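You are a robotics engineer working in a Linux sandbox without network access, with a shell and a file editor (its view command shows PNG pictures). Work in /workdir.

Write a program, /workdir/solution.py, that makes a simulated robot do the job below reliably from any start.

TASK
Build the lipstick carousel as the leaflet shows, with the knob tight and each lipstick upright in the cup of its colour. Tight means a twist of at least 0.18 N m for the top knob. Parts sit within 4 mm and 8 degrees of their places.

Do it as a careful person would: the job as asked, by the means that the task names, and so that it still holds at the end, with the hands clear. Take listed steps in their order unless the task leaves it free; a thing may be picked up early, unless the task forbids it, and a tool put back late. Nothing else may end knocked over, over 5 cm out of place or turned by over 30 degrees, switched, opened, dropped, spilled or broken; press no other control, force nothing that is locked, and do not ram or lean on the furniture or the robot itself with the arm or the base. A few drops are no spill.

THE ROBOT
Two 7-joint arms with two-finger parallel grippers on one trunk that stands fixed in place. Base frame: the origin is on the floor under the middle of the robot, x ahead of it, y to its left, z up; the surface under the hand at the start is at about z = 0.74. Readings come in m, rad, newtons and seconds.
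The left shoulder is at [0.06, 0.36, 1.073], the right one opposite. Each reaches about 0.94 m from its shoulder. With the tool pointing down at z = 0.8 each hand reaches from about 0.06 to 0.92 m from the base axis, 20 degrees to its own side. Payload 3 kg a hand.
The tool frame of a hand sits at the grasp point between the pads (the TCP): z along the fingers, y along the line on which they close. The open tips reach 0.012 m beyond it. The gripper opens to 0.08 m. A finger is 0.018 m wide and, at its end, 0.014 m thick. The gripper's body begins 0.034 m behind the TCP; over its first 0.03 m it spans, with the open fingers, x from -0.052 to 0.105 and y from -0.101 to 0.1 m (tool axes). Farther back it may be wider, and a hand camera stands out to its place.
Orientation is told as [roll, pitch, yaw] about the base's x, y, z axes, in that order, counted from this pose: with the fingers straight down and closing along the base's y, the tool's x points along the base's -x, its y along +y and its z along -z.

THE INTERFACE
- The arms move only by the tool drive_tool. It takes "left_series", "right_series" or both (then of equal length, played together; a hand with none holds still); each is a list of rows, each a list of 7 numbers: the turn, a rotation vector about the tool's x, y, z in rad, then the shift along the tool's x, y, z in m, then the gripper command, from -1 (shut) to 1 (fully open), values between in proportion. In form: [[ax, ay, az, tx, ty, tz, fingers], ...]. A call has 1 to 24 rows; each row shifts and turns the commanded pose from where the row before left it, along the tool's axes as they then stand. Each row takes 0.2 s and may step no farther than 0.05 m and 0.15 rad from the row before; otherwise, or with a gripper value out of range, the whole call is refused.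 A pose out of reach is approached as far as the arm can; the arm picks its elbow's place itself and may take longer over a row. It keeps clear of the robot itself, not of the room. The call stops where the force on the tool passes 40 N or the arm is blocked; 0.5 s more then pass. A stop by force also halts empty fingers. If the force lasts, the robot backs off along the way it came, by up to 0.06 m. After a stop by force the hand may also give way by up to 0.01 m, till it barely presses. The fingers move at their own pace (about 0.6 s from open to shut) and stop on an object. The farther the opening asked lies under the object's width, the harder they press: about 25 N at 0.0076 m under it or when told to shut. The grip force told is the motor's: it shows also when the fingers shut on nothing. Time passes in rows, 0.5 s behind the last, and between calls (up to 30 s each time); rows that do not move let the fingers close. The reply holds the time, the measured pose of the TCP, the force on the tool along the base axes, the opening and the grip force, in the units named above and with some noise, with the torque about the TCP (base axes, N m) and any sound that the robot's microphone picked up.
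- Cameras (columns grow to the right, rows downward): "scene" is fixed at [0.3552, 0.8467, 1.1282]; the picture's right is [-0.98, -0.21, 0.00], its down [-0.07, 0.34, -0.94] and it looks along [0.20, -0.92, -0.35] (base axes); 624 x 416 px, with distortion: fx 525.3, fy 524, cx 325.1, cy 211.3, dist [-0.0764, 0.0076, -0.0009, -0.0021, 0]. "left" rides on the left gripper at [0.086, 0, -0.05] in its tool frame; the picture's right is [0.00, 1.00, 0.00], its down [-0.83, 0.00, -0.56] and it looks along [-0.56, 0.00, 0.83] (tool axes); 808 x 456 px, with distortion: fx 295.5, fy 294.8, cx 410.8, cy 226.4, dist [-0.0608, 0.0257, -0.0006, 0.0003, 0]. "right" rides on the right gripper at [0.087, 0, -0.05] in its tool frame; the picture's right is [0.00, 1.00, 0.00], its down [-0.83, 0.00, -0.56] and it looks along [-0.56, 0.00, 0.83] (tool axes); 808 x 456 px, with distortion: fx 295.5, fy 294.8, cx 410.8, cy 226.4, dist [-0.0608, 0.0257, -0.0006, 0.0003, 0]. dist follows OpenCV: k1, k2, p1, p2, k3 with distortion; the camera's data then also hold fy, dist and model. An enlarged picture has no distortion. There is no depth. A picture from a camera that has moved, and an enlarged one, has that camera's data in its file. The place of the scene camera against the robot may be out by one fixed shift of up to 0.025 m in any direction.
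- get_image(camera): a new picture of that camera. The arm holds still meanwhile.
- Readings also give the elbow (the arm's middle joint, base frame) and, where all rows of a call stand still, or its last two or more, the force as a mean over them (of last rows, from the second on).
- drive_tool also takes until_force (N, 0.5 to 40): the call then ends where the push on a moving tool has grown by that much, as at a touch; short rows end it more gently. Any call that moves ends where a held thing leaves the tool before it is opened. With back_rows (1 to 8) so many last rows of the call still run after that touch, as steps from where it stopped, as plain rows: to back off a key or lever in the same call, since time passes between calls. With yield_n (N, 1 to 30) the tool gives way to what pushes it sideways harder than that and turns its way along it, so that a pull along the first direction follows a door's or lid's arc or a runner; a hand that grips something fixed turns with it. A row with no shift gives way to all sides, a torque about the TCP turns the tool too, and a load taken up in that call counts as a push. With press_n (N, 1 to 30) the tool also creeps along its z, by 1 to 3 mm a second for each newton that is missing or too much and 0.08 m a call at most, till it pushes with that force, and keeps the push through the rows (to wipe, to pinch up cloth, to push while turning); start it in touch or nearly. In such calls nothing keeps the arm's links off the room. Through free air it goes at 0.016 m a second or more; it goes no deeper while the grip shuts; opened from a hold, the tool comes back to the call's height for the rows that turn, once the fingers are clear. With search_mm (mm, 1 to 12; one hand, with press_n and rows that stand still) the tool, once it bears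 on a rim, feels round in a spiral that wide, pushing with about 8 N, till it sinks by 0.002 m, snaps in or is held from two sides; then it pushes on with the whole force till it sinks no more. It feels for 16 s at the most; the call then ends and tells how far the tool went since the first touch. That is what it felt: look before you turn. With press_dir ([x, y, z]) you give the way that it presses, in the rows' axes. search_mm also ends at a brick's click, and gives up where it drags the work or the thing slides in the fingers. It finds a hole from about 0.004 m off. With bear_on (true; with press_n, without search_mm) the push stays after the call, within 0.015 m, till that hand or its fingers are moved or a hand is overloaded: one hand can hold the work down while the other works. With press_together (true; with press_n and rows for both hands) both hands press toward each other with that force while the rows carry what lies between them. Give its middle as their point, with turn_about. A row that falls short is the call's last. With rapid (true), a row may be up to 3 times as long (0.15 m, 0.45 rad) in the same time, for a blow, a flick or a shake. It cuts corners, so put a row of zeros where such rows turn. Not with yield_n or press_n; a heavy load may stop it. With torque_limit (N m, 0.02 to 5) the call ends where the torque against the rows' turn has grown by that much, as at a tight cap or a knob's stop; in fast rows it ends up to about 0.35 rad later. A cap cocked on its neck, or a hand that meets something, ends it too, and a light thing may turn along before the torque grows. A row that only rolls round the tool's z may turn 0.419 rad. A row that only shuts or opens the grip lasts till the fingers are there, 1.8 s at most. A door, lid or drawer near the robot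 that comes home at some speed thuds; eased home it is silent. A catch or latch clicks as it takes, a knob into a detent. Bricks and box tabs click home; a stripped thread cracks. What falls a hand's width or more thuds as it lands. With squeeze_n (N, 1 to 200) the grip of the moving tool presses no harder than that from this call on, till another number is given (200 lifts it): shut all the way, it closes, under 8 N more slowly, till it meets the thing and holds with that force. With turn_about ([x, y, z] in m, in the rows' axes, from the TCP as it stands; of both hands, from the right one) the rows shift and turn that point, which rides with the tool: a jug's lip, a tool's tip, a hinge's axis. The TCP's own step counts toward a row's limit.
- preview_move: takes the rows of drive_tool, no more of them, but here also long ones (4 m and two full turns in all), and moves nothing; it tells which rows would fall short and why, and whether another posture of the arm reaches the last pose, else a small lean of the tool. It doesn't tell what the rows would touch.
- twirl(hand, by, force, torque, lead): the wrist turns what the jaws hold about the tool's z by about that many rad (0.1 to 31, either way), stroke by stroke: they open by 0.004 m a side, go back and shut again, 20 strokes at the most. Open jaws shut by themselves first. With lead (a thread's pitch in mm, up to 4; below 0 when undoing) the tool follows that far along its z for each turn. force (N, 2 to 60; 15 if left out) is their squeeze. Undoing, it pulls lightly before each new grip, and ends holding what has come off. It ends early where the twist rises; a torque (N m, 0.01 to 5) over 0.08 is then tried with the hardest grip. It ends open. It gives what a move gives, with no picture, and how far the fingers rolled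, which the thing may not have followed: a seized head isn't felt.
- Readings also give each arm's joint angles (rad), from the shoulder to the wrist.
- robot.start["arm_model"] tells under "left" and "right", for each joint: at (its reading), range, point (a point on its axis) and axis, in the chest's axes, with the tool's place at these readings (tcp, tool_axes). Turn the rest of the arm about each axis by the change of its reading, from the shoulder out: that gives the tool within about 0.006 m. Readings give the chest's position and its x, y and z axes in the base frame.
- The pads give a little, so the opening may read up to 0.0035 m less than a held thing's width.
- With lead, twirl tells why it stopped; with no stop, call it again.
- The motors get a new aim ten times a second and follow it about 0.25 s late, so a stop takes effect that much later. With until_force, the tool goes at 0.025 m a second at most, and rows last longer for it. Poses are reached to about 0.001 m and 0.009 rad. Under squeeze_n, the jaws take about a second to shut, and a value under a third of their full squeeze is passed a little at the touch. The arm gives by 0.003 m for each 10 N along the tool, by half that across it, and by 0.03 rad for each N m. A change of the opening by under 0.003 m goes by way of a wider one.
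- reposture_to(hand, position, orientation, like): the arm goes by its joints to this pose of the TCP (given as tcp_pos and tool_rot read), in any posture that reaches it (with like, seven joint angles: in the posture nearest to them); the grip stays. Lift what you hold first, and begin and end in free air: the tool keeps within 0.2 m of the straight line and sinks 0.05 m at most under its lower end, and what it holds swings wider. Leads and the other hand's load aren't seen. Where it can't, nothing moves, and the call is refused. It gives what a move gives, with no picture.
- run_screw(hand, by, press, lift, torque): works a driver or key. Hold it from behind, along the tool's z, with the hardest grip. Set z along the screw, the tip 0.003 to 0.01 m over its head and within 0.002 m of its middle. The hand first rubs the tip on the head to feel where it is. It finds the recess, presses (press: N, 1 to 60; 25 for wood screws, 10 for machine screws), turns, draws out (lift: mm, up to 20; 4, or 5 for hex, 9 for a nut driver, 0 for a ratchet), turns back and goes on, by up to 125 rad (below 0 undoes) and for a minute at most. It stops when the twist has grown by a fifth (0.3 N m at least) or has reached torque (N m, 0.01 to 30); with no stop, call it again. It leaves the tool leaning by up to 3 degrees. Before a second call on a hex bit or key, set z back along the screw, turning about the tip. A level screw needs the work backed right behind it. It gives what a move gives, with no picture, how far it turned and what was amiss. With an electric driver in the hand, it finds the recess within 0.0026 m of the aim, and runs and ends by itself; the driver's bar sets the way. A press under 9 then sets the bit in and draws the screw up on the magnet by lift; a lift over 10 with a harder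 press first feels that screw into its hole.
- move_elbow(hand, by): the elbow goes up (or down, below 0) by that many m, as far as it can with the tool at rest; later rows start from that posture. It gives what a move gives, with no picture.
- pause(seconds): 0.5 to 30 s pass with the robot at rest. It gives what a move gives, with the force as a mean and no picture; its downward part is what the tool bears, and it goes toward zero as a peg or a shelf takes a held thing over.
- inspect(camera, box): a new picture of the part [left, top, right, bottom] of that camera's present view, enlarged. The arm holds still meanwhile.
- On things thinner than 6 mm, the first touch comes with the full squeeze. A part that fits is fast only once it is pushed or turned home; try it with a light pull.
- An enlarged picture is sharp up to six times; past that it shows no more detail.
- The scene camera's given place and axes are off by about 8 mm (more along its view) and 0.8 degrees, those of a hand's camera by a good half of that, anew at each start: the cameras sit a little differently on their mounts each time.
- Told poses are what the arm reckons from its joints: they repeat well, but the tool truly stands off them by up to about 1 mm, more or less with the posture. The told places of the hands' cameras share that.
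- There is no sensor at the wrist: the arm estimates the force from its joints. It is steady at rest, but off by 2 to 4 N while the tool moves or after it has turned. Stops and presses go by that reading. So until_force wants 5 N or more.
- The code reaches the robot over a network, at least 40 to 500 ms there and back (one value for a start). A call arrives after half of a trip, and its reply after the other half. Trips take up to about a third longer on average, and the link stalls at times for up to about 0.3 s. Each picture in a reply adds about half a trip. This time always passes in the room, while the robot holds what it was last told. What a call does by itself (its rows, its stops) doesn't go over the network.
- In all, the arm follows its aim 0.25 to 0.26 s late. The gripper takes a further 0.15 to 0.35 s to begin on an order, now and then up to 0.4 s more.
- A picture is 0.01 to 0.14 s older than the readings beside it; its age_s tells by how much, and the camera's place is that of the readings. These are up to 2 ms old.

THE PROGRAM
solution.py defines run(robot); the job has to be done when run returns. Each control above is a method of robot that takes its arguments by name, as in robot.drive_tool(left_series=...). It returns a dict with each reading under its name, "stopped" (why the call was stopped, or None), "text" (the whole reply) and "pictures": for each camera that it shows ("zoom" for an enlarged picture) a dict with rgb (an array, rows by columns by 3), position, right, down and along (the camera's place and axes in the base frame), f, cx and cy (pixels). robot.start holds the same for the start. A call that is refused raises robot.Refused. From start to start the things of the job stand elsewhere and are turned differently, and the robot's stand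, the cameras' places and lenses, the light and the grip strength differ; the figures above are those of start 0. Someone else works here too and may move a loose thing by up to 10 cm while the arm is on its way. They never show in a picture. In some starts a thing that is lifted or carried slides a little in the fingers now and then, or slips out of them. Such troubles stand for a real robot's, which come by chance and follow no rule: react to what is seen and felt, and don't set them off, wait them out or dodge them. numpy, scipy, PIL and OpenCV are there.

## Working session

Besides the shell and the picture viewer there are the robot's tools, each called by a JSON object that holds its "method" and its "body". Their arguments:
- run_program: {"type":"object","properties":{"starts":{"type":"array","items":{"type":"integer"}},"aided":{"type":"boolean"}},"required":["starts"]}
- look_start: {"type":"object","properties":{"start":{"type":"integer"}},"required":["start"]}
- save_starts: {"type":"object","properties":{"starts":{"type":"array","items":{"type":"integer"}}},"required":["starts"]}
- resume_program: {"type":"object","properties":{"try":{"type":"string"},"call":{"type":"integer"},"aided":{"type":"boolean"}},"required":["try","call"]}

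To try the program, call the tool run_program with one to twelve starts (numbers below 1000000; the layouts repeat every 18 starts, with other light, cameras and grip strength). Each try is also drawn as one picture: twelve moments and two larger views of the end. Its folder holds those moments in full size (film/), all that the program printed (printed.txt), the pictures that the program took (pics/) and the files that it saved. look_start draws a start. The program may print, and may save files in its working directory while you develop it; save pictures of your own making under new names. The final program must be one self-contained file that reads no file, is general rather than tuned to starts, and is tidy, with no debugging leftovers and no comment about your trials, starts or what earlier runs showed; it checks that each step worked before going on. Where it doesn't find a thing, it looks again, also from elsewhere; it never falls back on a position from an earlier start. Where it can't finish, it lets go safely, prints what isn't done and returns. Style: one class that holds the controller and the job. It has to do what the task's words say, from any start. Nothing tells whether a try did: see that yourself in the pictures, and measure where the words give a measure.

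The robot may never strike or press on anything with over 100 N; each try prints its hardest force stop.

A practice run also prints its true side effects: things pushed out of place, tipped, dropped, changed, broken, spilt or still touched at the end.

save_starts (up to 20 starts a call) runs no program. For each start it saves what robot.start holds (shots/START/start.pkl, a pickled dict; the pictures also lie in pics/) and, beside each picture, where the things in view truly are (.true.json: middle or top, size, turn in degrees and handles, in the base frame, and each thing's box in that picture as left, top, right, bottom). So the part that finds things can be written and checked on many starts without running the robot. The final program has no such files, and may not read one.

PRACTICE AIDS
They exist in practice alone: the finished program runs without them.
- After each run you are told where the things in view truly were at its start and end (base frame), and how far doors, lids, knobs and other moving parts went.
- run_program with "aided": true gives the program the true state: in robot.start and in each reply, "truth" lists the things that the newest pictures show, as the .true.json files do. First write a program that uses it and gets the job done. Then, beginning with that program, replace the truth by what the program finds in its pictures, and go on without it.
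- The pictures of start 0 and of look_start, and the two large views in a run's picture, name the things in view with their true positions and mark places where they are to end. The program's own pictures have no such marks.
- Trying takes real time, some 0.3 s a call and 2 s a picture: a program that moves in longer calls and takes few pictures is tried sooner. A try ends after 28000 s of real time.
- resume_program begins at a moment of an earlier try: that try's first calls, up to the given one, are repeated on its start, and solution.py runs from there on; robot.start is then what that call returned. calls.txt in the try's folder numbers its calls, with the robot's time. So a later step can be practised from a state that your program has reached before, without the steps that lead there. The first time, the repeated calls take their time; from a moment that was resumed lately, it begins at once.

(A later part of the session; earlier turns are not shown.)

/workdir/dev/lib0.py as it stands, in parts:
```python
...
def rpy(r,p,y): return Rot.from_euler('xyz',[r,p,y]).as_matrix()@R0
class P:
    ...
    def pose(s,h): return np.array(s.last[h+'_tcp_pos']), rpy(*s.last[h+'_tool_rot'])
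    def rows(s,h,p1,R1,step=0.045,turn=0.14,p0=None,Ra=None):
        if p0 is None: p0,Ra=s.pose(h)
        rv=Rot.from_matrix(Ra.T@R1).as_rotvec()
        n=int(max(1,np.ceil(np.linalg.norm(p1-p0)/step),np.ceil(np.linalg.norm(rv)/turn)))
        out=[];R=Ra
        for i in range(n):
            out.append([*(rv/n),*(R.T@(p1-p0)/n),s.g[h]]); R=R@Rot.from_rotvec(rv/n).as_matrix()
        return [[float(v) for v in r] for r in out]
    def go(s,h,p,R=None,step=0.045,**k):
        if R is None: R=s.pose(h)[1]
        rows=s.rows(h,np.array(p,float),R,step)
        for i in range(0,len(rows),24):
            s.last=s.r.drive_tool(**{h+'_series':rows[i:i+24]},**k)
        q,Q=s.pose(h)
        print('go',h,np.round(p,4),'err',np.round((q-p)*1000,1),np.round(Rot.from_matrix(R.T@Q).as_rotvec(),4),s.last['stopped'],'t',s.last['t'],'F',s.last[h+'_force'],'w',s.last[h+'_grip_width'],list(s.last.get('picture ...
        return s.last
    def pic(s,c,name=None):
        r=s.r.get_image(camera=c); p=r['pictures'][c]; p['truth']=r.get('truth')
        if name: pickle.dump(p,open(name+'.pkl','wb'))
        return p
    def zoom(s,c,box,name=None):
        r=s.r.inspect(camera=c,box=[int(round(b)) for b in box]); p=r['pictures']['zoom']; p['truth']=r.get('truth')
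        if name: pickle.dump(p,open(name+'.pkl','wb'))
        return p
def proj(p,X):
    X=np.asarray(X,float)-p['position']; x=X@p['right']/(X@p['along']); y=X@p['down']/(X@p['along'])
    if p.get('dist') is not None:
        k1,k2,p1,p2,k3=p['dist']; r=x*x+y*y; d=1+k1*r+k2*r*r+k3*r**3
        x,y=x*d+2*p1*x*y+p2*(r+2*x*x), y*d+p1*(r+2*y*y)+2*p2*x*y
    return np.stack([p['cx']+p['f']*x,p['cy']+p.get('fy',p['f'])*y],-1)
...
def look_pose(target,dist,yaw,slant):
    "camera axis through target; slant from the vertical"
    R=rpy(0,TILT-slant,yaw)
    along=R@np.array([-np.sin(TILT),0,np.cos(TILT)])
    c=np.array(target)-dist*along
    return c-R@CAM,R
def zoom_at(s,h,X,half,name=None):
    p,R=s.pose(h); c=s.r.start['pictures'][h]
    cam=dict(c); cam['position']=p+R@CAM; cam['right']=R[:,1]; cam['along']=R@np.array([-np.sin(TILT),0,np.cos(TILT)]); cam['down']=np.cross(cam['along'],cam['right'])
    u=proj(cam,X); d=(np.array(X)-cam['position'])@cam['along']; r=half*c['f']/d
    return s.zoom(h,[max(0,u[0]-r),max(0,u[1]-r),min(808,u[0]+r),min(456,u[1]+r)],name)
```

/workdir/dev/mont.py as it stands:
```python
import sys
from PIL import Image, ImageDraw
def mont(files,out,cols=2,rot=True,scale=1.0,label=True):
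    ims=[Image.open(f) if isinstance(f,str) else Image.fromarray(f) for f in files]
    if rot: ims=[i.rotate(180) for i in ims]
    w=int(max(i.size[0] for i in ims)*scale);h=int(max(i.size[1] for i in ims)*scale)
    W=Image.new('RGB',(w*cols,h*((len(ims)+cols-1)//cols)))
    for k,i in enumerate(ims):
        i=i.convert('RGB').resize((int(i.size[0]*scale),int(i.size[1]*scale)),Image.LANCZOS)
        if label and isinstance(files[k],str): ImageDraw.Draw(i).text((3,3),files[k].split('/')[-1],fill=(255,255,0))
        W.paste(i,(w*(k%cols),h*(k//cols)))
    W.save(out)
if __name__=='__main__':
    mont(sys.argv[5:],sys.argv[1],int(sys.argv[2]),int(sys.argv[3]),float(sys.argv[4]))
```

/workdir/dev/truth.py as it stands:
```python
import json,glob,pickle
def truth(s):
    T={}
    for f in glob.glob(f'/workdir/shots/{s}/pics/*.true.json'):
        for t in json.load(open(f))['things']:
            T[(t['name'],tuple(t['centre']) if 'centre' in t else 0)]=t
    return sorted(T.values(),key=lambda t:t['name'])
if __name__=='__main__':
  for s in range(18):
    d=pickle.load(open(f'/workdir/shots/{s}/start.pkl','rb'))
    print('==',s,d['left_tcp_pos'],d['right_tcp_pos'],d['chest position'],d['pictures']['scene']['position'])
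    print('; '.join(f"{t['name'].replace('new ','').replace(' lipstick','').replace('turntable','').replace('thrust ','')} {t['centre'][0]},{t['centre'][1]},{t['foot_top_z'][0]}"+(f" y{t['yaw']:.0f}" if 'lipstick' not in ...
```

```bash
cd /workdir; sed -i 's/for s in range(18):/import sys\n  for s in map(int,sys.argv[1:]):/' dev/truth.py; python3 dev/truth.py 0 18 5 23 41 15 1005 | cut -c1-420; python3 dev/mont.py my/a.png 3 0 0.85 $(for i in 9 10 11 12 13 14 15 16 17 23 41 1005; do echo shots/$i/pics/000_scene.png; done); python3 -c "import torch" ; python3 -c "import matplotlib"; python3 -c "import sklearn"; python3 -c "import mujoco"; python3 --version
```

```text
== 0 [0.55, 0.1999, 1.014] [0.4489, -0.3019, 1.0003] [-0.0001, 0.0, 1.0728] [0.3552 0.8467 1.1282]
carousel base 0.641,-0.056,0.74 y-89; divider 0.543,-0.38,0.745 y-90; divider 0.581,-0.38,0.745 y-90; divider 0.619,-0.38,0.745 y-90; divider 0.657,-0.38,0.745 y-90; large pink  0.621,0.268,0.745 y-92; beige 0.725,-0.48,0.74; brown 0.572,-0.469,0.74; orange 0.658,-0.484,0.74; pink 0.481,-0.275,0.74; purple 0.754,-0.086,0.74; red 0.689,-0.237,0.745; small cream  0.583,-0.258,0.745 y-70; spacer sleeve 0.614,0.397,0.74 
== 18 [0.6784, 0.1469, 1.0922] [0.5333, -0.2608, 1.0045] [0.0, 0.0003, 1.0731] [0.3806 0.8413 1.1656]
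carousel base 0.641,-0.056,0.74 y-89; divider 0.543,-0.38,0.745 y-90; divider 0.581,-0.38,0.745 y-90; divider 0.619,-0.38,0.745 y-90; divider 0.657,-0.38,0.745 y-90; large pink  0.621,0.268,0.745 y-92; beige 0.725,-0.48,0.74; brown 0.572,-0.469,0.74; orange 0.658,-0.484,0.74; pink 0.481,-0.275,0.74; purple 0.754,-0.086,0.74; red 0.689,-0.237,0.745; small cream  0.583,-0.258,0.745 y-70; spacer sleeve 0.614,0.397,0.74 
== 5 [0.5608, 0.1745, 1.0671] [0.4885, -0.2486, 1.0923] [0.0001, -0.0001, 1.073] [0.2501 0.8137 1.2901]
carousel base 0.661,0.034,0.74 y-86; divider 0.55,-0.267,0.745 y-101; divider 0.587,-0.275,0.745 y-101; divider 0.624,-0.282,0.745 y-101; divider 0.661,-0.289,0.745 y-101; large pink  0.606,0.382,0.745 y-90; beige 0.537,0.015,0.74; brown 0.479,-0.007,0.74; orange 0.485,-0.232,0.74; pink 0.575,-0.393,0.74; purple 0.47,-0.162,0.74; red 0.709,0.165,0.74; small cream  0.612,-0.155,0.745 y-81; spacer sleeve 0.925,0.333,0.
== 23 [0.4762, 0.2227, 1.0938] [0.4681, -0.221, 1.0456] [0.0, -0.0, 1.0729] [0.3329 0.902  1.1355]
carousel base 0.661,0.035,0.74 y-86; divider 0.55,-0.267,0.745 y-101; divider 0.587,-0.274,0.745 y-101; divider 0.624,-0.282,0.745 y-101; divider 0.662,-0.289,0.745 y-101; large pink  0.605,0.382,0.745 y-90; beige 0.537,0.015,0.74; brown 0.479,-0.007,0.74; orange 0.485,-0.231,0.74; pink 0.575,-0.393,0.74; purple 0.47,-0.162,0.74; red 0.709,0.165,0.74; small cream  0.612,-0.155,0.745 y-81; spacer sleeve 0.925,0.333,0.
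== 41 [0.5574, 0.1839, 1.0634] [0.5931, -0.3233, 1.0502] [0.0001, -0.0, 1.073] [-0.0852  1.0248  1.3411]
carousel base 0.661,0.035,0.74 y-86; divider 0.55,-0.267,0.745 y-101; divider 0.587,-0.274,0.745 y-101; divider 0.624,-0.282,0.745 y-101; divider 0.662,-0.289,0.745 y-101; large pink  0.605,0.382,0.745 y-90; beige 0.537,0.015,0.74; brown 0.479,-0.007,0.74; orange 0.485,-0.231,0.74; pink 0.575,-0.393,0.74; purple 0.47,-0.162,0.74; red 0.709,0.165,0.74; small cream  0.612,-0.155,0.745 y-81; spacer sleeve 0.925,0.333,0.
== 15 [0.6565, 0.1913, 1.003] [0.5925, -0.3686, 1.0357] [0.0, -0.0, 1.0731] [ 0.0106 -0.9095  1.0833]
carousel base 0.292,-0.098,0.74 y-106; divider 0.343,-0.38,0.745 y-90; divider 0.381,-0.38,0.745 y-90; divider 0.419,-0.38,0.745 y-90; divider 0.457,-0.38,0.745 y-90; large pink  0.422,0.302,0.745 y-87; beige 0.481,-0.135,0.74; brown 0.281,-0.49,0.74; orange 0.524,-0.113,0.74; pink 0.436,-0.16,0.74; purple 0.622,-0.409,0.74; red 0.288,-0.398,0.74; small cream  0.378,-0.49,0.74 y6; spacer sleeve 0.671,0.194,0.74 y177;
== 1005 [0.4747, 0.2028, 0.998] [0.5793, -0.3855, 1.0144] [0.0001, -0.0, 1.073] [ 0.1227 -0.9529  1.0565]
carousel base 0.292,-0.098,0.74 y-106; divider 0.343,-0.38,0.745 y-90; divider 0.381,-0.38,0.745 y-90; divider 0.419,-0.38,0.745 y-90; divider 0.457,-0.38,0.745 y-90; large pink  0.422,0.302,0.745 y-87; beige 0.481,-0.135,0.74; brown 0.281,-0.49,0.74; orange 0.524,-0.113,0.74; pink 0.436,-0.16,0.74; purple 0.622,-0.409,0.74; red 0.288,-0.398,0.74; small cream  0.378,-0.49,0.74 y6; spacer sleeve 0.671,0.194,0.74 y177;
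Python 3.13.15Traceback (most recent call last):
  File "<string>", line 1, in <module>
    import torch
ModuleNotFoundError: No module named 'torch'
Traceback (most recent call last):
  File "<string>", line 1, in <module>
    import matplotlib
ModuleNotFoundError: No module named 'matplotlib'
Traceback (most recent call last):
  File "<string>", line 1, in <module>
    import sklearn
ModuleNotFoundError: No module named 'sklearn'
```

View /workdir/my/a.png

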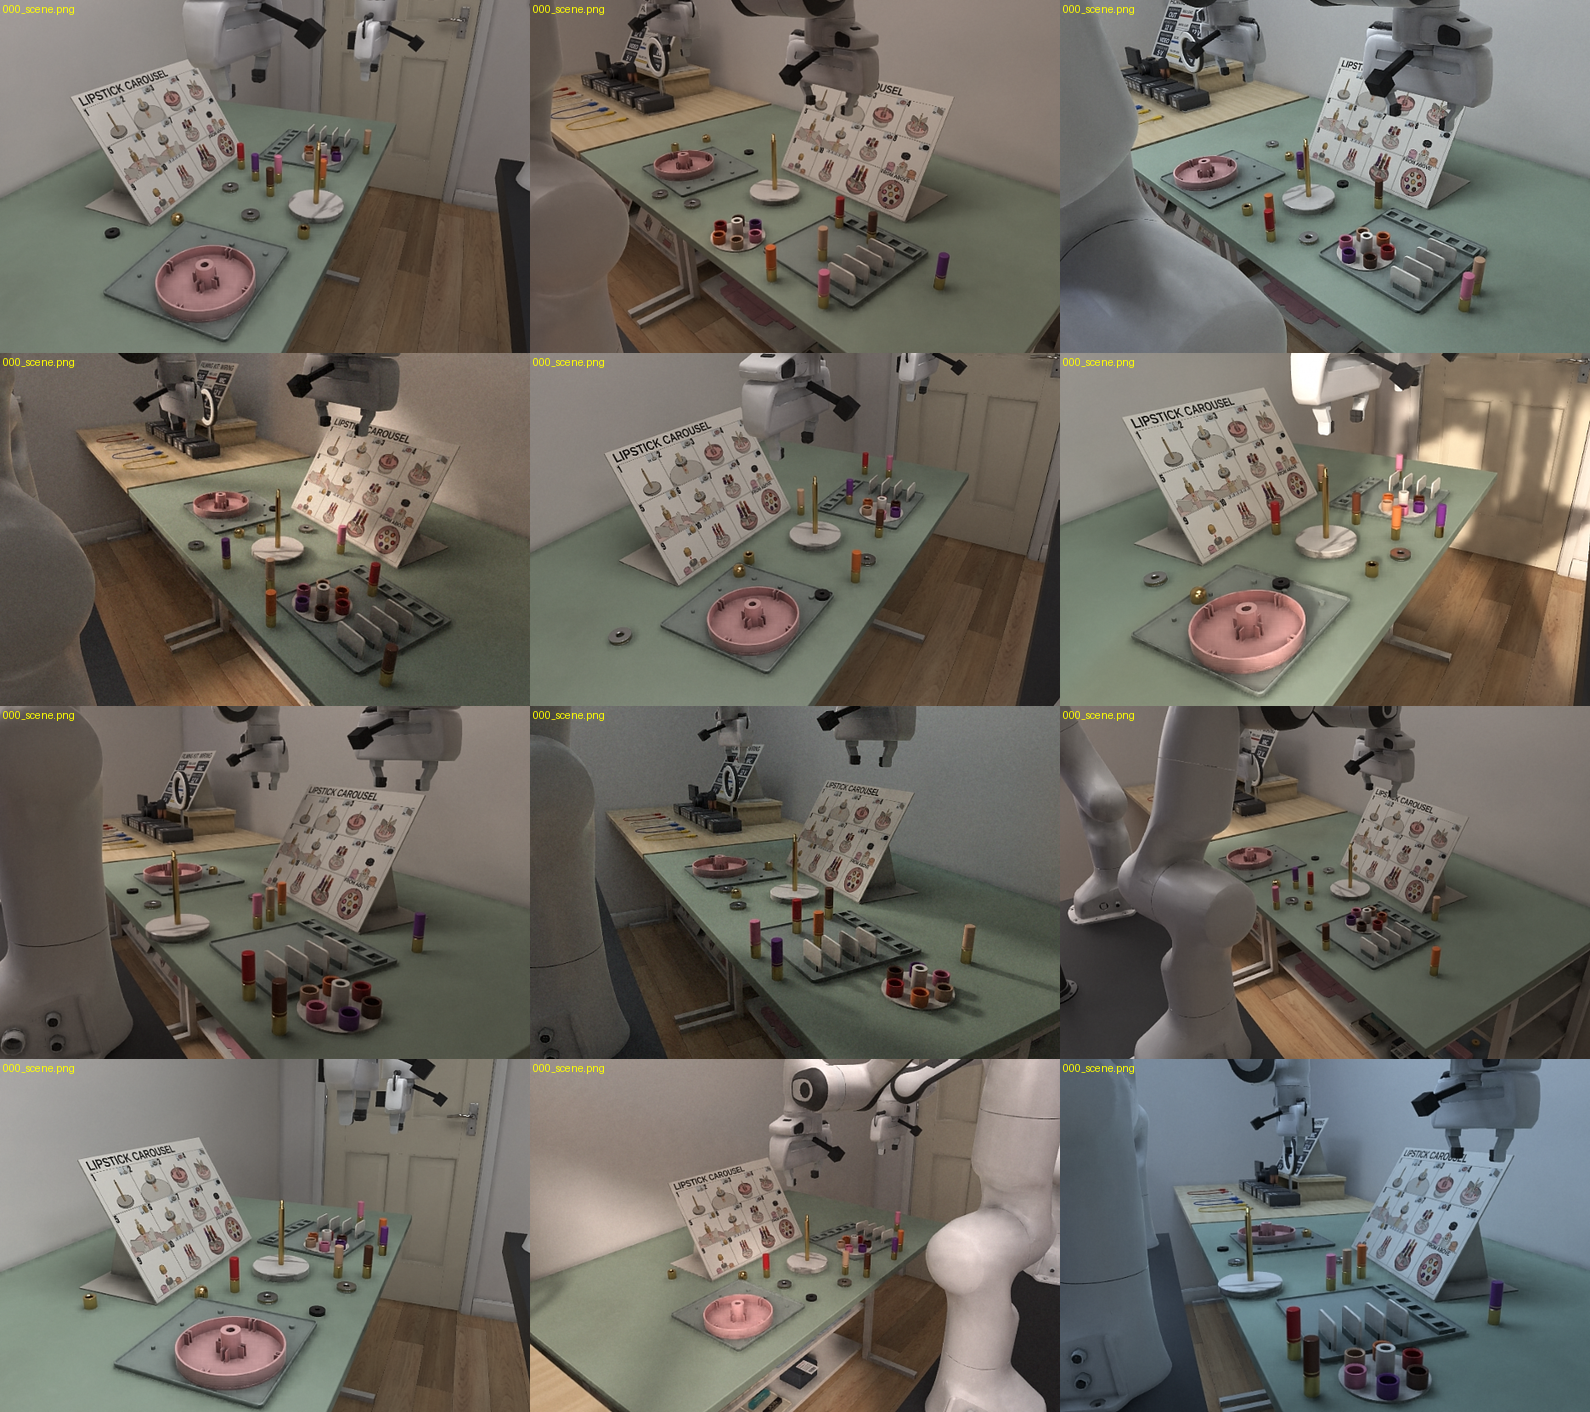

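```bash
cd /workdir; cat dev/lib0.py - > solution.py <<'E'
def run(robot):
    s=P(robot); h='left'
    T=np.array([0.55,0.15,0.95]); RT=rpy(0,0,0.3)
    s.go(h,T,RT)
    def show(tag):
        q,Q=s.pose(h); print(tag,np.round((q-T)*1000,1),np.round(Rot.from_matrix(RT.T@Q).as_rotvec()*1000,0),s.last['t'],s.last[h+'_force'],s.last[h+'_wrist_torque'],s.last[h+'_grip_width'])
    def drv(rows,tag,**k):
        s.last=robot.drive_tool(left_series=rows,**k); show(tag)
    Z=[0,0,0,0,0,0,1]
    for i in range(3): drv([Z],'zero')
    drv([Z]*6,'zero6')
    s.last=robot.pause(seconds=2); show('pause')
    for i in range(5): drv([[0,0,0,0,0.0003,0,1]],'y+0.3')
    for i in range(5): drv([[0,0,0,0,-0.0003,0,1]],'y-0.3')
    for i in range(3):
        drv([[0,0,0,0,0,0.01,1]]*2,'z+20'); drv([Z],'zero')
        drv([[0,0,0,0,0,-0.01,1]]*2,'z-20')
    for i in range(4): drv([[0,0,0,0,0,0.002,1]]*2+[Z]*3,'z+4,zeros')
    for i in range(4): drv([[0,0,0,0,0,-0.002,1]]*2,'z-4 until',until_force=8)
    for i in range(6):
        s.last=robot.drive_tool(left_series=s.rows(h,T,RT)); show('corr')
    drv([[0,0,0,0,0,0,0]],'half'); drv([[0,0,0,0,0,0,-0.5]],'q'); drv([[0,0,0,0,0,0,-1]],'shut')
    print(s.last['text'])
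    s.pic('left'); s.zoom('left',[350,280,470,420]); s.zoom('scene',[200,0,420,150])
    print(robot.preview_move(left_series=[[0,0,0,-0.2,0,0.1,1],[0,0,0,-0.2,0,0.1,1]]))
    print(robot.preview_move(left_series=[[0,0,1.0,0,0,0.1,1],[0,0,-4,0,0,0.0,1]]))
    print(robot.preview_move(left_series=[[0,0,1.0,0,0,0.1,1]]))
    print(robot.preview_move(left_series=[[0,0,0,0.2,-0.4,-0.05,1]]))
E
```

```text
(no output)
```

{"method": "run_program", "body": {"starts": [0], "aided": true}}

```text
start 0: the program ran to its end; ended at 65 s after 49 calls; force stops 0; side effects: none; picture: runs/005_start0/film.png
truly, at the start (base frame, m): carousel base middle [0.641, -0.056, 0.822], turned -89.0 degrees; divider middle [0.543, -0.38, 0.766], turned -90.0 degrees; divider middle [0.581, -0.38, 0.766], turned -90.0 degrees; divider middle [0.619, -0.38, 0.766], turned -90.0 degrees; divider middle [0.657, -0.38, 0.766], turned -90.0 degrees; new red lipstick middle [0.689, -0.237, 0.781], turned 163.0 degrees; new orange lipstick middle [0.658, -0.484, 0.776], turned -57.0 degrees; new beige lipstick middle [0.725, -0.48, 0.776], turned 178.0 degrees; new pink lipstick middle [0.481, -0.275, 0.776], turned 79.0 degrees; new purple lipstick middle [0.754, -0.086, 0.776], turned -95.0 degrees; new brown lipstick middle [0.572, -0.469, 0.776], turned -8.0 degrees; thrust bearing middle [0.505, 0.031, 0.744], turned 25.0 degrees; large pink turntable middle [0.621, 0.268, 0.768], turned -92.0 degrees; spacer sleeve middle [0.614, 0.397, 0.751], turned 169.0 degrees; thrust bearing middle [0.483, -0.101, 0.744], turned -105.0 degrees; small cream turntable middle [0.583, -0.258, 0.766], turned -70.0 degrees
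truly, at the end (base frame, m): carousel base middle [0.641, -0.056, 0.822], turned -89.0 degrees; divider middle [0.543, -0.38, 0.766], turned -90.0 degrees; divider middle [0.581, -0.38, 0.766], turned -90.0 degrees; divider middle [0.619, -0.38, 0.766], turned -90.0 degrees; divider middle [0.657, -0.38, 0.766], turned -90.0 degrees; new red lipstick middle [0.689, -0.237, 0.781], turned 163.0 degrees; new orange lipstick middle [0.658, -0.484, 0.776], turned -57.0 degrees; new beige lipstick middle [0.725, -0.48, 0.776], turned 178.0 degrees; new pink lipstick middle [0.481, -0.275, 0.776], turned 79.0 degrees; new purple lipstick middle [0.754, -0.086, 0.776], turned -95.0 degrees; new brown lipstick middle [0.572, -0.469, 0.776], turned -8.0 degrees; thrust bearing middle [0.505, 0.031, 0.744], turned 25.0 degrees; large pink turntable middle [0.621, 0.268, 0.768], turned -92.0 degrees; spacer sleeve middle [0.614, 0.397, 0.751], turned 169.0 degrees; thrust bearing middle [0.483, -0.101, 0.744], turned -105.0 degrees; small cream turntable middle [0.583, -0.258, 0.766], turned -70.0 degrees
1: the arm would meet the other arm; short by 0.09 m and 0.0 rad; no clear posture reaches the last pose from here)', 'truth': [{'name': 'carousel base', 'centre': [0.641, -0.056, 0.822], 'size': [0.124, 0.124, 0.164], 'yaw': -89.0, 'tilt': 0, 'foot_top_z': [0.74, 0.904]}, {'name': 'divider', 'centre': [0.543, -0.38, 0.766], 'size': [0.062, 0.004, 0.042], 'yaw': -90.0, 'tilt': 0, 'foot_top_z': [0.745, 0.787]}, {'name': 'divider', 'centre': [0.581, -0.38, 0.766], 'size': [0.062, 0.004, 0.042], 'yaw': -90.0, 'tilt': 0, 'foot_top_z': [0.745, 0.787]}, {'name': 'divider', 'centre': [0.619, -0.38, 0.766], 'size': [0.062, 0.004, 0.042], 'yaw': -90.0, 'tilt': 0, 'foot_top_z': [0.745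, 0.787]}, {'name': 'divider', 'centre': [0.657, -0.38, 0.766], 'size': [0.062, 0.004, 0.042], 'yaw': -90.0, 'tilt': 0, 'foot_top_z': [0.745, 0.787]}, {'name': 'new red lipstick', 'centre': [0.689, -0.237, 0.781], 'size': [0.019, 0.019, 0.072], 'yaw': 163.0, 'tilt': 0, 'foot_top_z': [0.745, 0.817]}, {'name': 'new orange lipstick', 'centre': [0.658, -0.484, 0.776], 'size': [0.019, 0.019, 0.072], 'yaw': -57.0, 'tilt': 0, 'foot_top_z': [0.74, 0.812]}, {'name': 'new beige lipstick', 'centre': [0.725, -0.48, 0.776], 'size': [0.019, 0.019, 0.072], 'yaw': 178.0, 'tilt': 0, 'foot_top_z': [0.74, 0.812]}, {'name': 'new pink lipstick', 'centre': [0.481, -0.275, 0.776], 'size': [0.019, 0.019, 0.072], 'yaw': 79.0, 'tilt': 0, 'foot_top_z': [0.74, 0.812]}, {'name': 'new purple lipstick', 'centre': [0.754, -0.086, 0.776], 'size': [0.019, 0.019, 0.072], 'yaw': -95.0, 'tilt': 0, 'foot_top_z': [0.74, 0.812]}, {'name': 'new brown lipstick', 'centre': [0.572, -0.469, 0.776], 'size': [0.019, 0.019, 0.072], 'yaw': -8.0, 'tilt': 0, 'foot_top_z': [0.74, 0.812]}, {'name': 'thrust bearing', 'centre': [0.505, 0.031, 0.744], 'size': [0.039, 0.039, 0.009], 'yaw': 25.0, 'tilt': 0, 'foot_top_z': [0.74, 0.749]}, {'name': 'large pink turntable', 'centre': [0.621, 0.268, 0.768], 'size': [0.163, 0.163, 0.046], 'yaw': -92.0, 'tilt': 0, 'foot_top_z': [0.745, 0.791]}, {'name': 'spacer sleeve', 'centre': [0.614, 0.397, 0.751], 'size': [0.023, 0.023, 0.022], 'yaw': 169.0, 'tilt': 0, 'foot_top_z': [0.74, 0.762]}, {'name': 'thrust bearing', 'centre': [0.483, -0.101, 0.744], 'size': [0.039, 0.039, 0.009], 'yaw': -105.0, 'tilt': 0, 'foot_top_z': [0.74, 0.749]}, {'name': 'small cream turntable', 'centre': [0.583, -0.258, 0.766], 'size': [0.114, 0.114, 0.042], 'yaw': -70.0, 'tilt': 0, 'foot_top_z': [0.745, 0.787]}],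 'pictures': {}}
```

```bash
cd /workdir; head -45 runs/005*/printed.txt 2>/dev/null || ls runs
```

```text
go left [0.55 0.15 0.95] err [-0.2 -0.4  0.1] [-0.005 -0.003 -0.002] None t 1.4 F [1.6, 0.3, 2.3] w 0.08 []
zero [-0.2 -0.4  0.2] [-4. -4.  2.] 2.6 [1.6, 0.0, 1.4] [-0.04, 0.16, 0.04] 0.08
zero [-0.2 -0.4  0.1] [-4. -4.  2.] 3.9 [1.6, 0.0, 1.4] [-0.01, 0.17, 0.03] 0.08
zero [-0.2 -0.4  0.1] [-4. -4.  2.] 5.1 [1.6, -0.1, 1.4] [0.01, 0.17, 0.06] 0.08
zero6 [-0.2 -0.4  0.2] [-4. -4.  2.] 7.3 [1.6, -0.3, 1.2] [0.05, 0.15, 0.08] 0.08
pause [-0.2 -0.4  0.1] [-4. -4.  2.] 10.2 [1.8, -0.4, 1.3] [0.04, 0.12, 0.07] 0.08
y+0.3 [-0.2 -0.4  0.2] [-4. -4.  2.] 11.5 [1.6, -0.1, 1.2] [0.0, 0.11, 0.08] 0.08
y+0.3 [-0.2  0.4  0.2] [-4. -4.  2.] 12.7 [1.5, -0.5, 0.7] [-0.01, 0.03, 0.02] 0.08
y+0.3 [-0.3  0.4  0.1] [-4. -4.  2.] 13.9 [1.4, -0.6, 0.4] [0.0, 0.03, 0.05] 0.08
y+0.3 [-0.3  0.4  0.1] [-4. -4.  2.] 15.1 [1.2, -0.5, 0.5] [0.0, 0.02, 0.03] 0.08
y+0.3 [-0.7  1.6 -0.1] [-4. -4.  2.] 16.3 [0.6, -1.0, 0.3] [0.08, -0.06, 0.0] 0.08
y-0.3 [-0.3  0.4 -0.1] [-4. -4.  2.] 17.6 [0.7, -0.8, 0.6] [-0.05, 0.02, 0.01] 0.08
y-0.3 [-0.2  0.4  0. ] [-4. -4.  2.] 18.8 [0.6, -0.9, 0.7] [-0.05, -0.01, 0.02] 0.08
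y-0.3 [-0.2  0.4  0. ] [-4. -4.  2.] 20.0 [0.6, -0.9, 0.8] [-0.05, -0.02, 0.01] 0.08
y-0.3 [-0.2  0.4  0. ] [-4. -4.  2.] 21.2 [0.7, -0.8, 0.9] [-0.04, -0.01, 0.04] 0.08
y-0.3 [-0.4 -0.5  0.2] [-4. -4.  2.] 22.4 [0.5, -0.4, 1.0] [-0.11, -0.03, -0.01] 0.08
z+20 [  0.2  -0.5 -19.9] [-4. -4.  2.] 23.8 [0.9, 0.1, 1.1] [-0.05, 0.05, 0.01] 0.08
zero [  0.2  -0.4 -19.8] [-4. -4.  2.] 25.1 [1.1, -0.1, 0.7] [-0.06, 0.03, 0.03] 0.08
z-20 [-0.4 -0.5  0.1] [-4. -4.  2.] 26.6 [1.8, 0.2, -0.2] [-0.09, 0.2, -0.03] 0.08
z+20 [  0.1  -0.7 -19.9] [-4. -4.  2.] 28.1 [0.4, 0.9, 2.0] [-0.25, -0.05, 0.15] 0.08
zero [  0.1  -0.7 -19.7] [-4. -4.  2.] 29.3 [0.5, 0.9, 1.7] [-0.17, -0.02, 0.14] 0.08
z-20 [-0.7 -0.5  0.5] [-4. -4.  2.] 30.8 [0.3, 0.3, 0.6] [-0.07, -0.05, -0.07] 0.08
z+20 [ -0.1  -0.5 -19.4] [-4. -4.  2.] 32.1 [0.2, 0.2, 1.8] [-0.03, -0.03, 0.08] 0.08
zero [ -0.2  -0.4 -19.3] [-4. -4.  2.] 33.3 [0.4, 0.1, 1.7] [-0.07, 0.0, 0.05] 0.08
z-20 [-0.6 -0.4  0. ] [-4. -4.  2.] 34.7 [0.9, 0.1, 0.1] [-0.07, 0.02, -0.09] 0.08
z+4,zeros [-0.1 -0.8 -4. ] [-4. -4.  2.] 36.7 [0.2, -0.2, 1.7] [-0.03, -0.02, 0.08] 0.08
z+4,zeros [ 0.  -0.8 -7.6] [-4. -4.  2.] 38.7 [0.6, 0.4, 1.7] [-0.06, 0.02, 0.12] 0.08
z+4,zeros [  0.   -0.4 -12.2] [-4. -4.  2.] 40.7 [0.8, 0.7, 1.2] [-0.13, -0.02, 0.07] 0.08
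z+4,zeros [  0.1  -0.8 -15.6] [-4. -4.  2.] 42.7 [0.6, 0.0, 2.0] [-0.04, -0.05, 0.08] 0.08
z-4 until [  0.1  -0.6 -12. ] [-4. -4.  2.] 44.2 [-0.2, 0.2, -0.6] [0.07, 0.04, -0.09] 0.08
z-4 until [-0.1 -0.6 -7.7] [-4. -4.  2.] 45.6 [0.2, 0.7, -0.4] [-0.18, -0.04, -0.09] 0.08
z-4 until [-0.3 -0.4 -3.8] [-4. -4.  2.] 47.0 [-0.7, 0.2, -0.1] [-0.07, -0.09, -0.03] 0.08
z-4 until [-0.3 -0.3 -0.1] [-4. -4.  2.] 48.4 [0.9, -0.7, -0.4] [0.06, 0.07, 0.04] 0.08
corr [0.5 0.  0.6] [5. 7. 1.] 49.7 [0.9, -1.0, 0.2] [0.05, 0.06, 0.08] 0.08
corr [-0.6  0.3 -0.1] [-2. -6.  3.] 50.9 [1.0, -0.7, 0.5] [0.2, 0.11, 0.02] 0.08
corr [ 0.5 -0.7 -0.6] [ 2.  4. -4.] 52.2 [1.0, -0.5, 0.1] [-0.05, 0.08, -0.01] 0.08
corr [0.5 0.8 0.7] [ 2.  4. -4.] 53.3 [1.0, -0.8, 0.2] [0.0, 0.04, 0.06] 0.08
corr [-0.7 -0.5 -0.7] [-5. -7.  5.] 54.5 [0.5, -1.4, 0.1] [0.1, 0.05, 0.03] 0.08
corr [0.6 0.  0.3] [ 2.  4. -4.] 55.7 [0.6, -1.4, 0.2] [0.16, -0.04, 0.14] 0.08
half [ 0.6 -0.1  0.3] [ 2.  4. -4.] 57.5 [0.5, -1.6, 0.1] [0.15, -0.02, 0.11] 0.04
q [ 0.6 -0.1  0.3] [ 2.  4. -4.] 59.0 [0.5, -1.5, 0.1] [0.12, -0.03, 0.13] 0.02
shut [ 0.6 -0.1  0.3] [ 2.  4. -4.] 60.6 [0.4, -1.6, 0.2] [0.13, -0.05, 0.15] 0.0
t: 60.6
left_tcp_pos: [0.5506, 0.1499, 0.9503]
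left_tool_rot: [-0.002, 0.004, 0.304]
```

```bash
cd /workdir; tail -4 runs/005*/printed.txt | sed "s/'truth'.*//"; ls runs/005*/pics/*.png; python3 dev/mont.py my/a.png 2 0 1 $(ls runs/005*/pics/*zoom.png); tail -5 runs/005*/calls.txt
```

```text
{'stopped': None, 'text': 'left hand would fall short: row 2 (row 2: the arm is stretched; short by 0.09 m and 0.0 rad; no clear posture reaches the last pose from here)', 'left hand would fall short': 'row 2 (row 2: the arm is stretched; short by 0.09 m and 0.0 rad; no clear posture reaches the last pose from here)', 
{'stopped': None, 'text': 'left hand would fall short: row 2 (row 2: joint 7 at its end (1 is at the shoulder); short by 0.0 m and 0.803 rad; another posture of the arm reaches the last pose)', 'left hand would fall short': 'row 2 (row 2: joint 7 at its end (1 is at the shoulder); short by 0.0 m and 0.803 rad; another posture of the arm reaches the last pose)', 
{'stopped': None, 'text': 'every row is in reach', 'every row is in reach': '', 
{'stopped': None, 'text': 'left hand would fall short: row 1 (row 1: the arm would meet the other arm; short by 0.09 m and 0.0 rad; no clear posture reaches the last pose from here)', 'left hand would fall short': 'row 1 (row 1: the arm would meet the other arm; short by 0.09 m and 0.0 rad; no clear posture reaches the last pose from here)', 
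runs/005_start0/pics/000_left.png
runs/005_start0/pics/000_right.png
runs/005_start0/pics/000_scene.png
runs/005_start0/pics/053_left.png
runs/005_start0/pics/055_zoom.png
runs/005_start0/pics/056_zoom.png
45 62.6 s inspect
46 63.4 s preview_move
47 63.9 s preview_move
48 64.4 s preview_move
49 65.0 s preview_move
```

View /workdir/my/a.png

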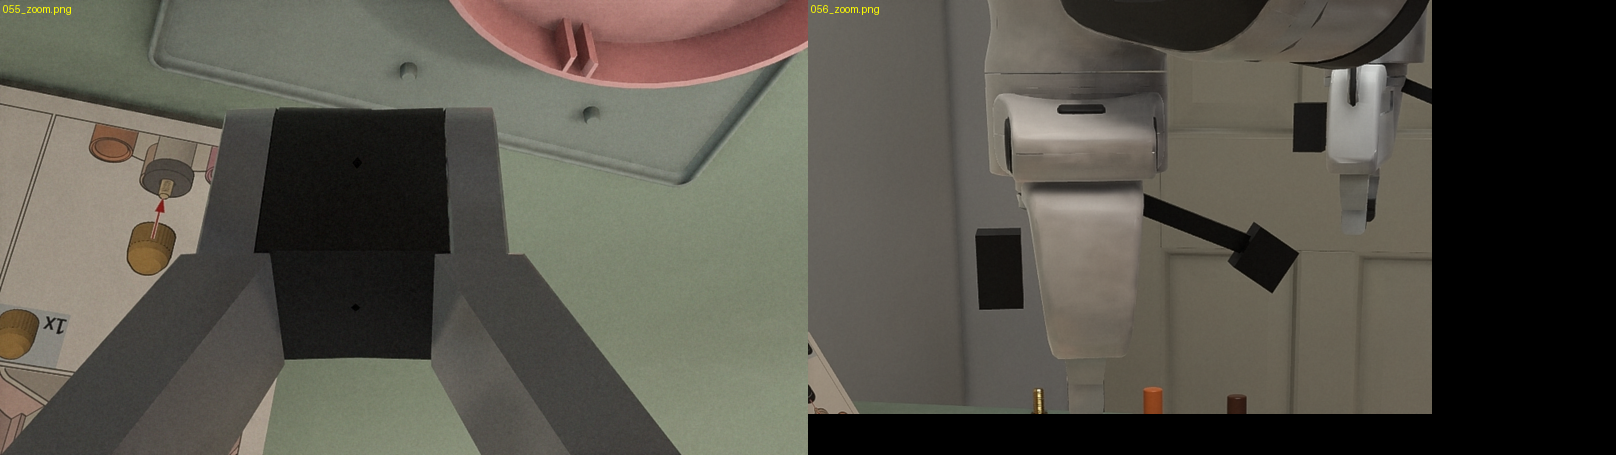

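```bash
cd /workdir; python3 - <<'E'
import pickle,numpy as np
def hit(n,u,v,z):
    p=pickle.load(open(f'runs/003_start0/{n}.pkl','rb'))
    u=807-(u+150); v=454-v
    d=p['along']+p['right']*(u-p['cx'])/p['f']+p['down']*(v-p['cy'])/p['f']
    t=(z-p['position'][2])/d[2]
    return p['position']+d*t, t/p['f']*1000
print(hit('bearing0',801-508,690-455,0.749))
print(hit('bearing1',1298-1016,668-455,0.749))
print(hit('knob0',765-508,210,0.752))
print(hit('washer0',347,692-455,0.748))
E
cat dev/lib0.py - > solution.py <<'E'
import builtins
LOG=open('log.txt','w')
def print(*a): builtins.print(*a,file=LOG,flush=True)
def run(robot):
    s=P(robot); D=[]
    def keep(h,p,tag): 
        p['hand']=h; p['tag']=tag; p['tcp']=s.pose(h); p.pop('truth',None); p['rgb']=cv2.imencode('.png',p['rgb'])[1]; D.append(p)
    s.go('right',[0.4,-0.5,1.08],rpy(0,0,0))
    for h,m in (('left',1),('right',-1)):
        for x,y,z,pitch,yaw in [(0.35,0.30,1.02,0.3,0),(0.62,0.32,1.02,0.15,0),(0.58,0.42,1.02,0.,-1.5),(0.45,0.05,1.02,0.2,-0.3),(0.55,0.08,1.02,0.2,1.2)]:
            s.go(h,[x,m*y,z],rpy(0,pitch,m*yaw)); keep(h,s.pic(h),'survey')
        if h=='left':
          for n,X,half,views in [
            ('pink',[0.621,0.268,0.765],0.09,[(0.24,1.2,0.5),(0.24,0,0.1),(0.22,0,0.9),(0.24,-1.5,0.5),(0.24,-2.8,0.6)]),
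            ('sleeve',[0.614,0.397,0.751],0.03,[(0.2,-1.5,0.9),(0.2,0,0.5)]),
            ('knob',[0.667,0.055,0.751],0.03,[(0.22,-1.2,0.9),(0.3,0,0.6)]),
            ('washer',[0.769,0.012,0.745],0.035,[(0.33,0,0.8),(0.3,-1.2,0.8)]),
            ('bearing',[0.505,0.031,0.745],0.03,[(0.22,-1.2,0.9),(0.22,0.5,0.5)]),
            ('post',[0.641,-0.056,0.89],0.025,[(0.2,0.3,0.6),(0.2,-1.3,1.1)]),
            ('base',[0.641,-0.056,0.8],0.11,[(0.3,-1.3,0.9),(0.3,0.3,0.5)]),
            ('lip',[0.754,-0.086,0.776],0.045,[(0.33,0.3,0.6),(0.33,-0.9,0.9)]),
            ('cream',[0.583,-0.258,0.765],0.065,[(0.3,-0.9,0.9),(0.3,-1.9,0.6),(0.3,0.2,0.5)]),]:
            for i,(d,yaw,sl) in enumerate(views):
                p,R=look_pose(X,d,yaw,sl)
                q,Q=s.pose(h); s.go(h,[q[0],q[1],max(q[2],0.97)]); s.go(h,[p[0],p[1],max(p[2],0.97)],R)
                s.go(h,p,R); keep(h,zoom_at(s,h,X,half),n)
          s.go(h,[0.5,0.2,1.1],rpy(0,0,0))
          s.go('right',[0.5,-0.1,1.1],rpy(0,-0.97,np.pi/2)); p=s.zoom('right',[250,60,570,330]); p['left']=s.pose('left'); keep('right',p,'grip')
          s.go(h,[0.5,0.2,1.1],rpy(0,0,-np.pi/2)); p=s.zoom('right',[250,60,570,330]); p['left']=s.pose('left'); keep('right',p,'grip')
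          s.go('right',[0.4,-0.3,1.08],rpy(0,0,0))
          s.go(h,[0.4,0.5,1.08],rpy(0,0,0))
    pickle.dump(D,open('D.pkl','wb'))
E
```

```text
(array([0.49882693, 0.02820162, 0.749     ]), np.float64(0.1301217094793889))
(array([0.49843161, 0.03038709, 0.749     ]), np.float64(0.1297610232764737))
(array([0.66359252, 0.04995474, 0.752     ]), np.float64(0.1533966477795736))
(array([0.75393203, 0.01670597, 0.748     ]), np.float64(0.1520334659774296))
```

{"method": "run_program", "body": {"starts": [18], "aided": true}}

```text
start 18: the program ran to its end; ended at 152 s after 116 calls; force stops 0; side effects: none; picture: runs/006_start18/film.png
truly, at the start (base frame, m): carousel base middle [0.641, -0.056, 0.822], turned -89.0 degrees; divider middle [0.543, -0.38, 0.766], turned -90.0 degrees; divider middle [0.581, -0.38, 0.766], turned -90.0 degrees; divider middle [0.619, -0.38, 0.766], turned -90.0 degrees; divider middle [0.657, -0.38, 0.766], turned -90.0 degrees; new red lipstick middle [0.689, -0.237, 0.781], turned 163.0 degrees; new orange lipstick middle [0.658, -0.484, 0.776], turned -57.0 degrees; new beige lipstick middle [0.725, -0.48, 0.776], turned 178.0 degrees; new pink lipstick middle [0.481, -0.275, 0.776], turned 79.0 degrees; new purple lipstick middle [0.754, -0.086, 0.776], turned -95.0 degrees; new brown lipstick middle [0.572, -0.469, 0.776], turned -8.0 degrees; thrust bearing middle [0.505, 0.031, 0.744], turned 25.0 degrees; large pink turntable middle [0.621, 0.268, 0.768], turned -92.0 degrees; spacer sleeve middle [0.614, 0.397, 0.751], turned 169.0 degrees; thrust bearing middle [0.483, -0.101, 0.744], turned -105.0 degrees; small cream turntable middle [0.583, -0.258, 0.766], turned -70.0 degrees
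truly, at the end (base frame, m): carousel base middle [0.641, -0.056, 0.822], turned -89.0 degrees; divider middle [0.543, -0.38, 0.766], turned -90.0 degrees; divider middle [0.581, -0.38, 0.766], turned -90.0 degrees; divider middle [0.619, -0.38, 0.766], turned -90.0 degrees; divider middle [0.657, -0.38, 0.766], turned -90.0 degrees; new red lipstick middle [0.689, -0.237, 0.781], turned 163.0 degrees; new orange lipstick middle [0.658, -0.484, 0.776], turned -57.0 degrees; new beige lipstick middle [0.725, -0.48, 0.776], turned 178.0 degrees; new pink lipstick middle [0.481, -0.275, 0.776], turned 79.0 degrees; new purple lipstick middle [0.754, -0.086, 0.776], turned -95.0 degrees; new brown lipstick middle [0.572, -0.469, 0.776], turned -8.0 degrees; thrust bearing middle [0.505, 0.031, 0.744], turned 25.0 degrees; large pink turntable middle [0.621, 0.268, 0.768], turned -92.0 degrees; spacer sleeve middle [0.614, 0.397, 0.751], turned 169.0 degrees; thrust bearing middle [0.483, -0.101, 0.744], turned -105.0 degrees; small cream turntable middle [0.583, -0.258, 0.766], turned -70.0 degrees
```

```bash
cd /workdir; python3 - <<'E'
import pickle,numpy as np,cv2,sys,re
sys.path.insert(0,'dev')
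from lib0 import *
from mont import mont
for l in open('runs/006_start18/log.txt'):
    m=re.search(r'err \[(.*?)\] \[(.*?)\]',l)
    if m and (np.abs(np.array(m[1].split(),float)).max()>3 or np.abs(np.array(m[2].split(),float)).max()>.02): print(l[:150])
D=pickle.load(open('runs/006_start18/D.pkl','rb'))
for p in D: p['rgb']=cv2.imdecode(p['rgb'],1)
ims=[]
for k,p in enumerate([p for p in D if p['tag']=='grip']):
    t,R=p['left']
    a,b=np.meshgrid(np.arange(-0.13,0.13,0.0004),np.arange(-0.16,0.025,0.0004))
    X=t+a[...,None]*R[:,k]+b[...,None]*R[:,2]
    uv=proj(p,X).astype(np.float32)
    im=cv2.remap(p['rgb'],uv[...,0],uv[...,1],1)
    for i in range(-12,13,2):
        cv2.line(im,(int((i/100+.13)/.0004),0),(int((i/100+.13)/.0004),999),(255,255,0) if i==0 else (0,160,160),1)
        cv2.line(im,(0,int((i/100+.16)/.0004)),(999,int((i/100+.16)/.0004)),(255,255,0) if i==0 else (0,160,160),1)
    ims.append(im)
mont(ims,'my/a.png',2,0,1)
mont([p['rgb'] for p in D if p['tag']=='survey'],'my/b.png',3,1,0.66)
E
```

```text
(no output)
```

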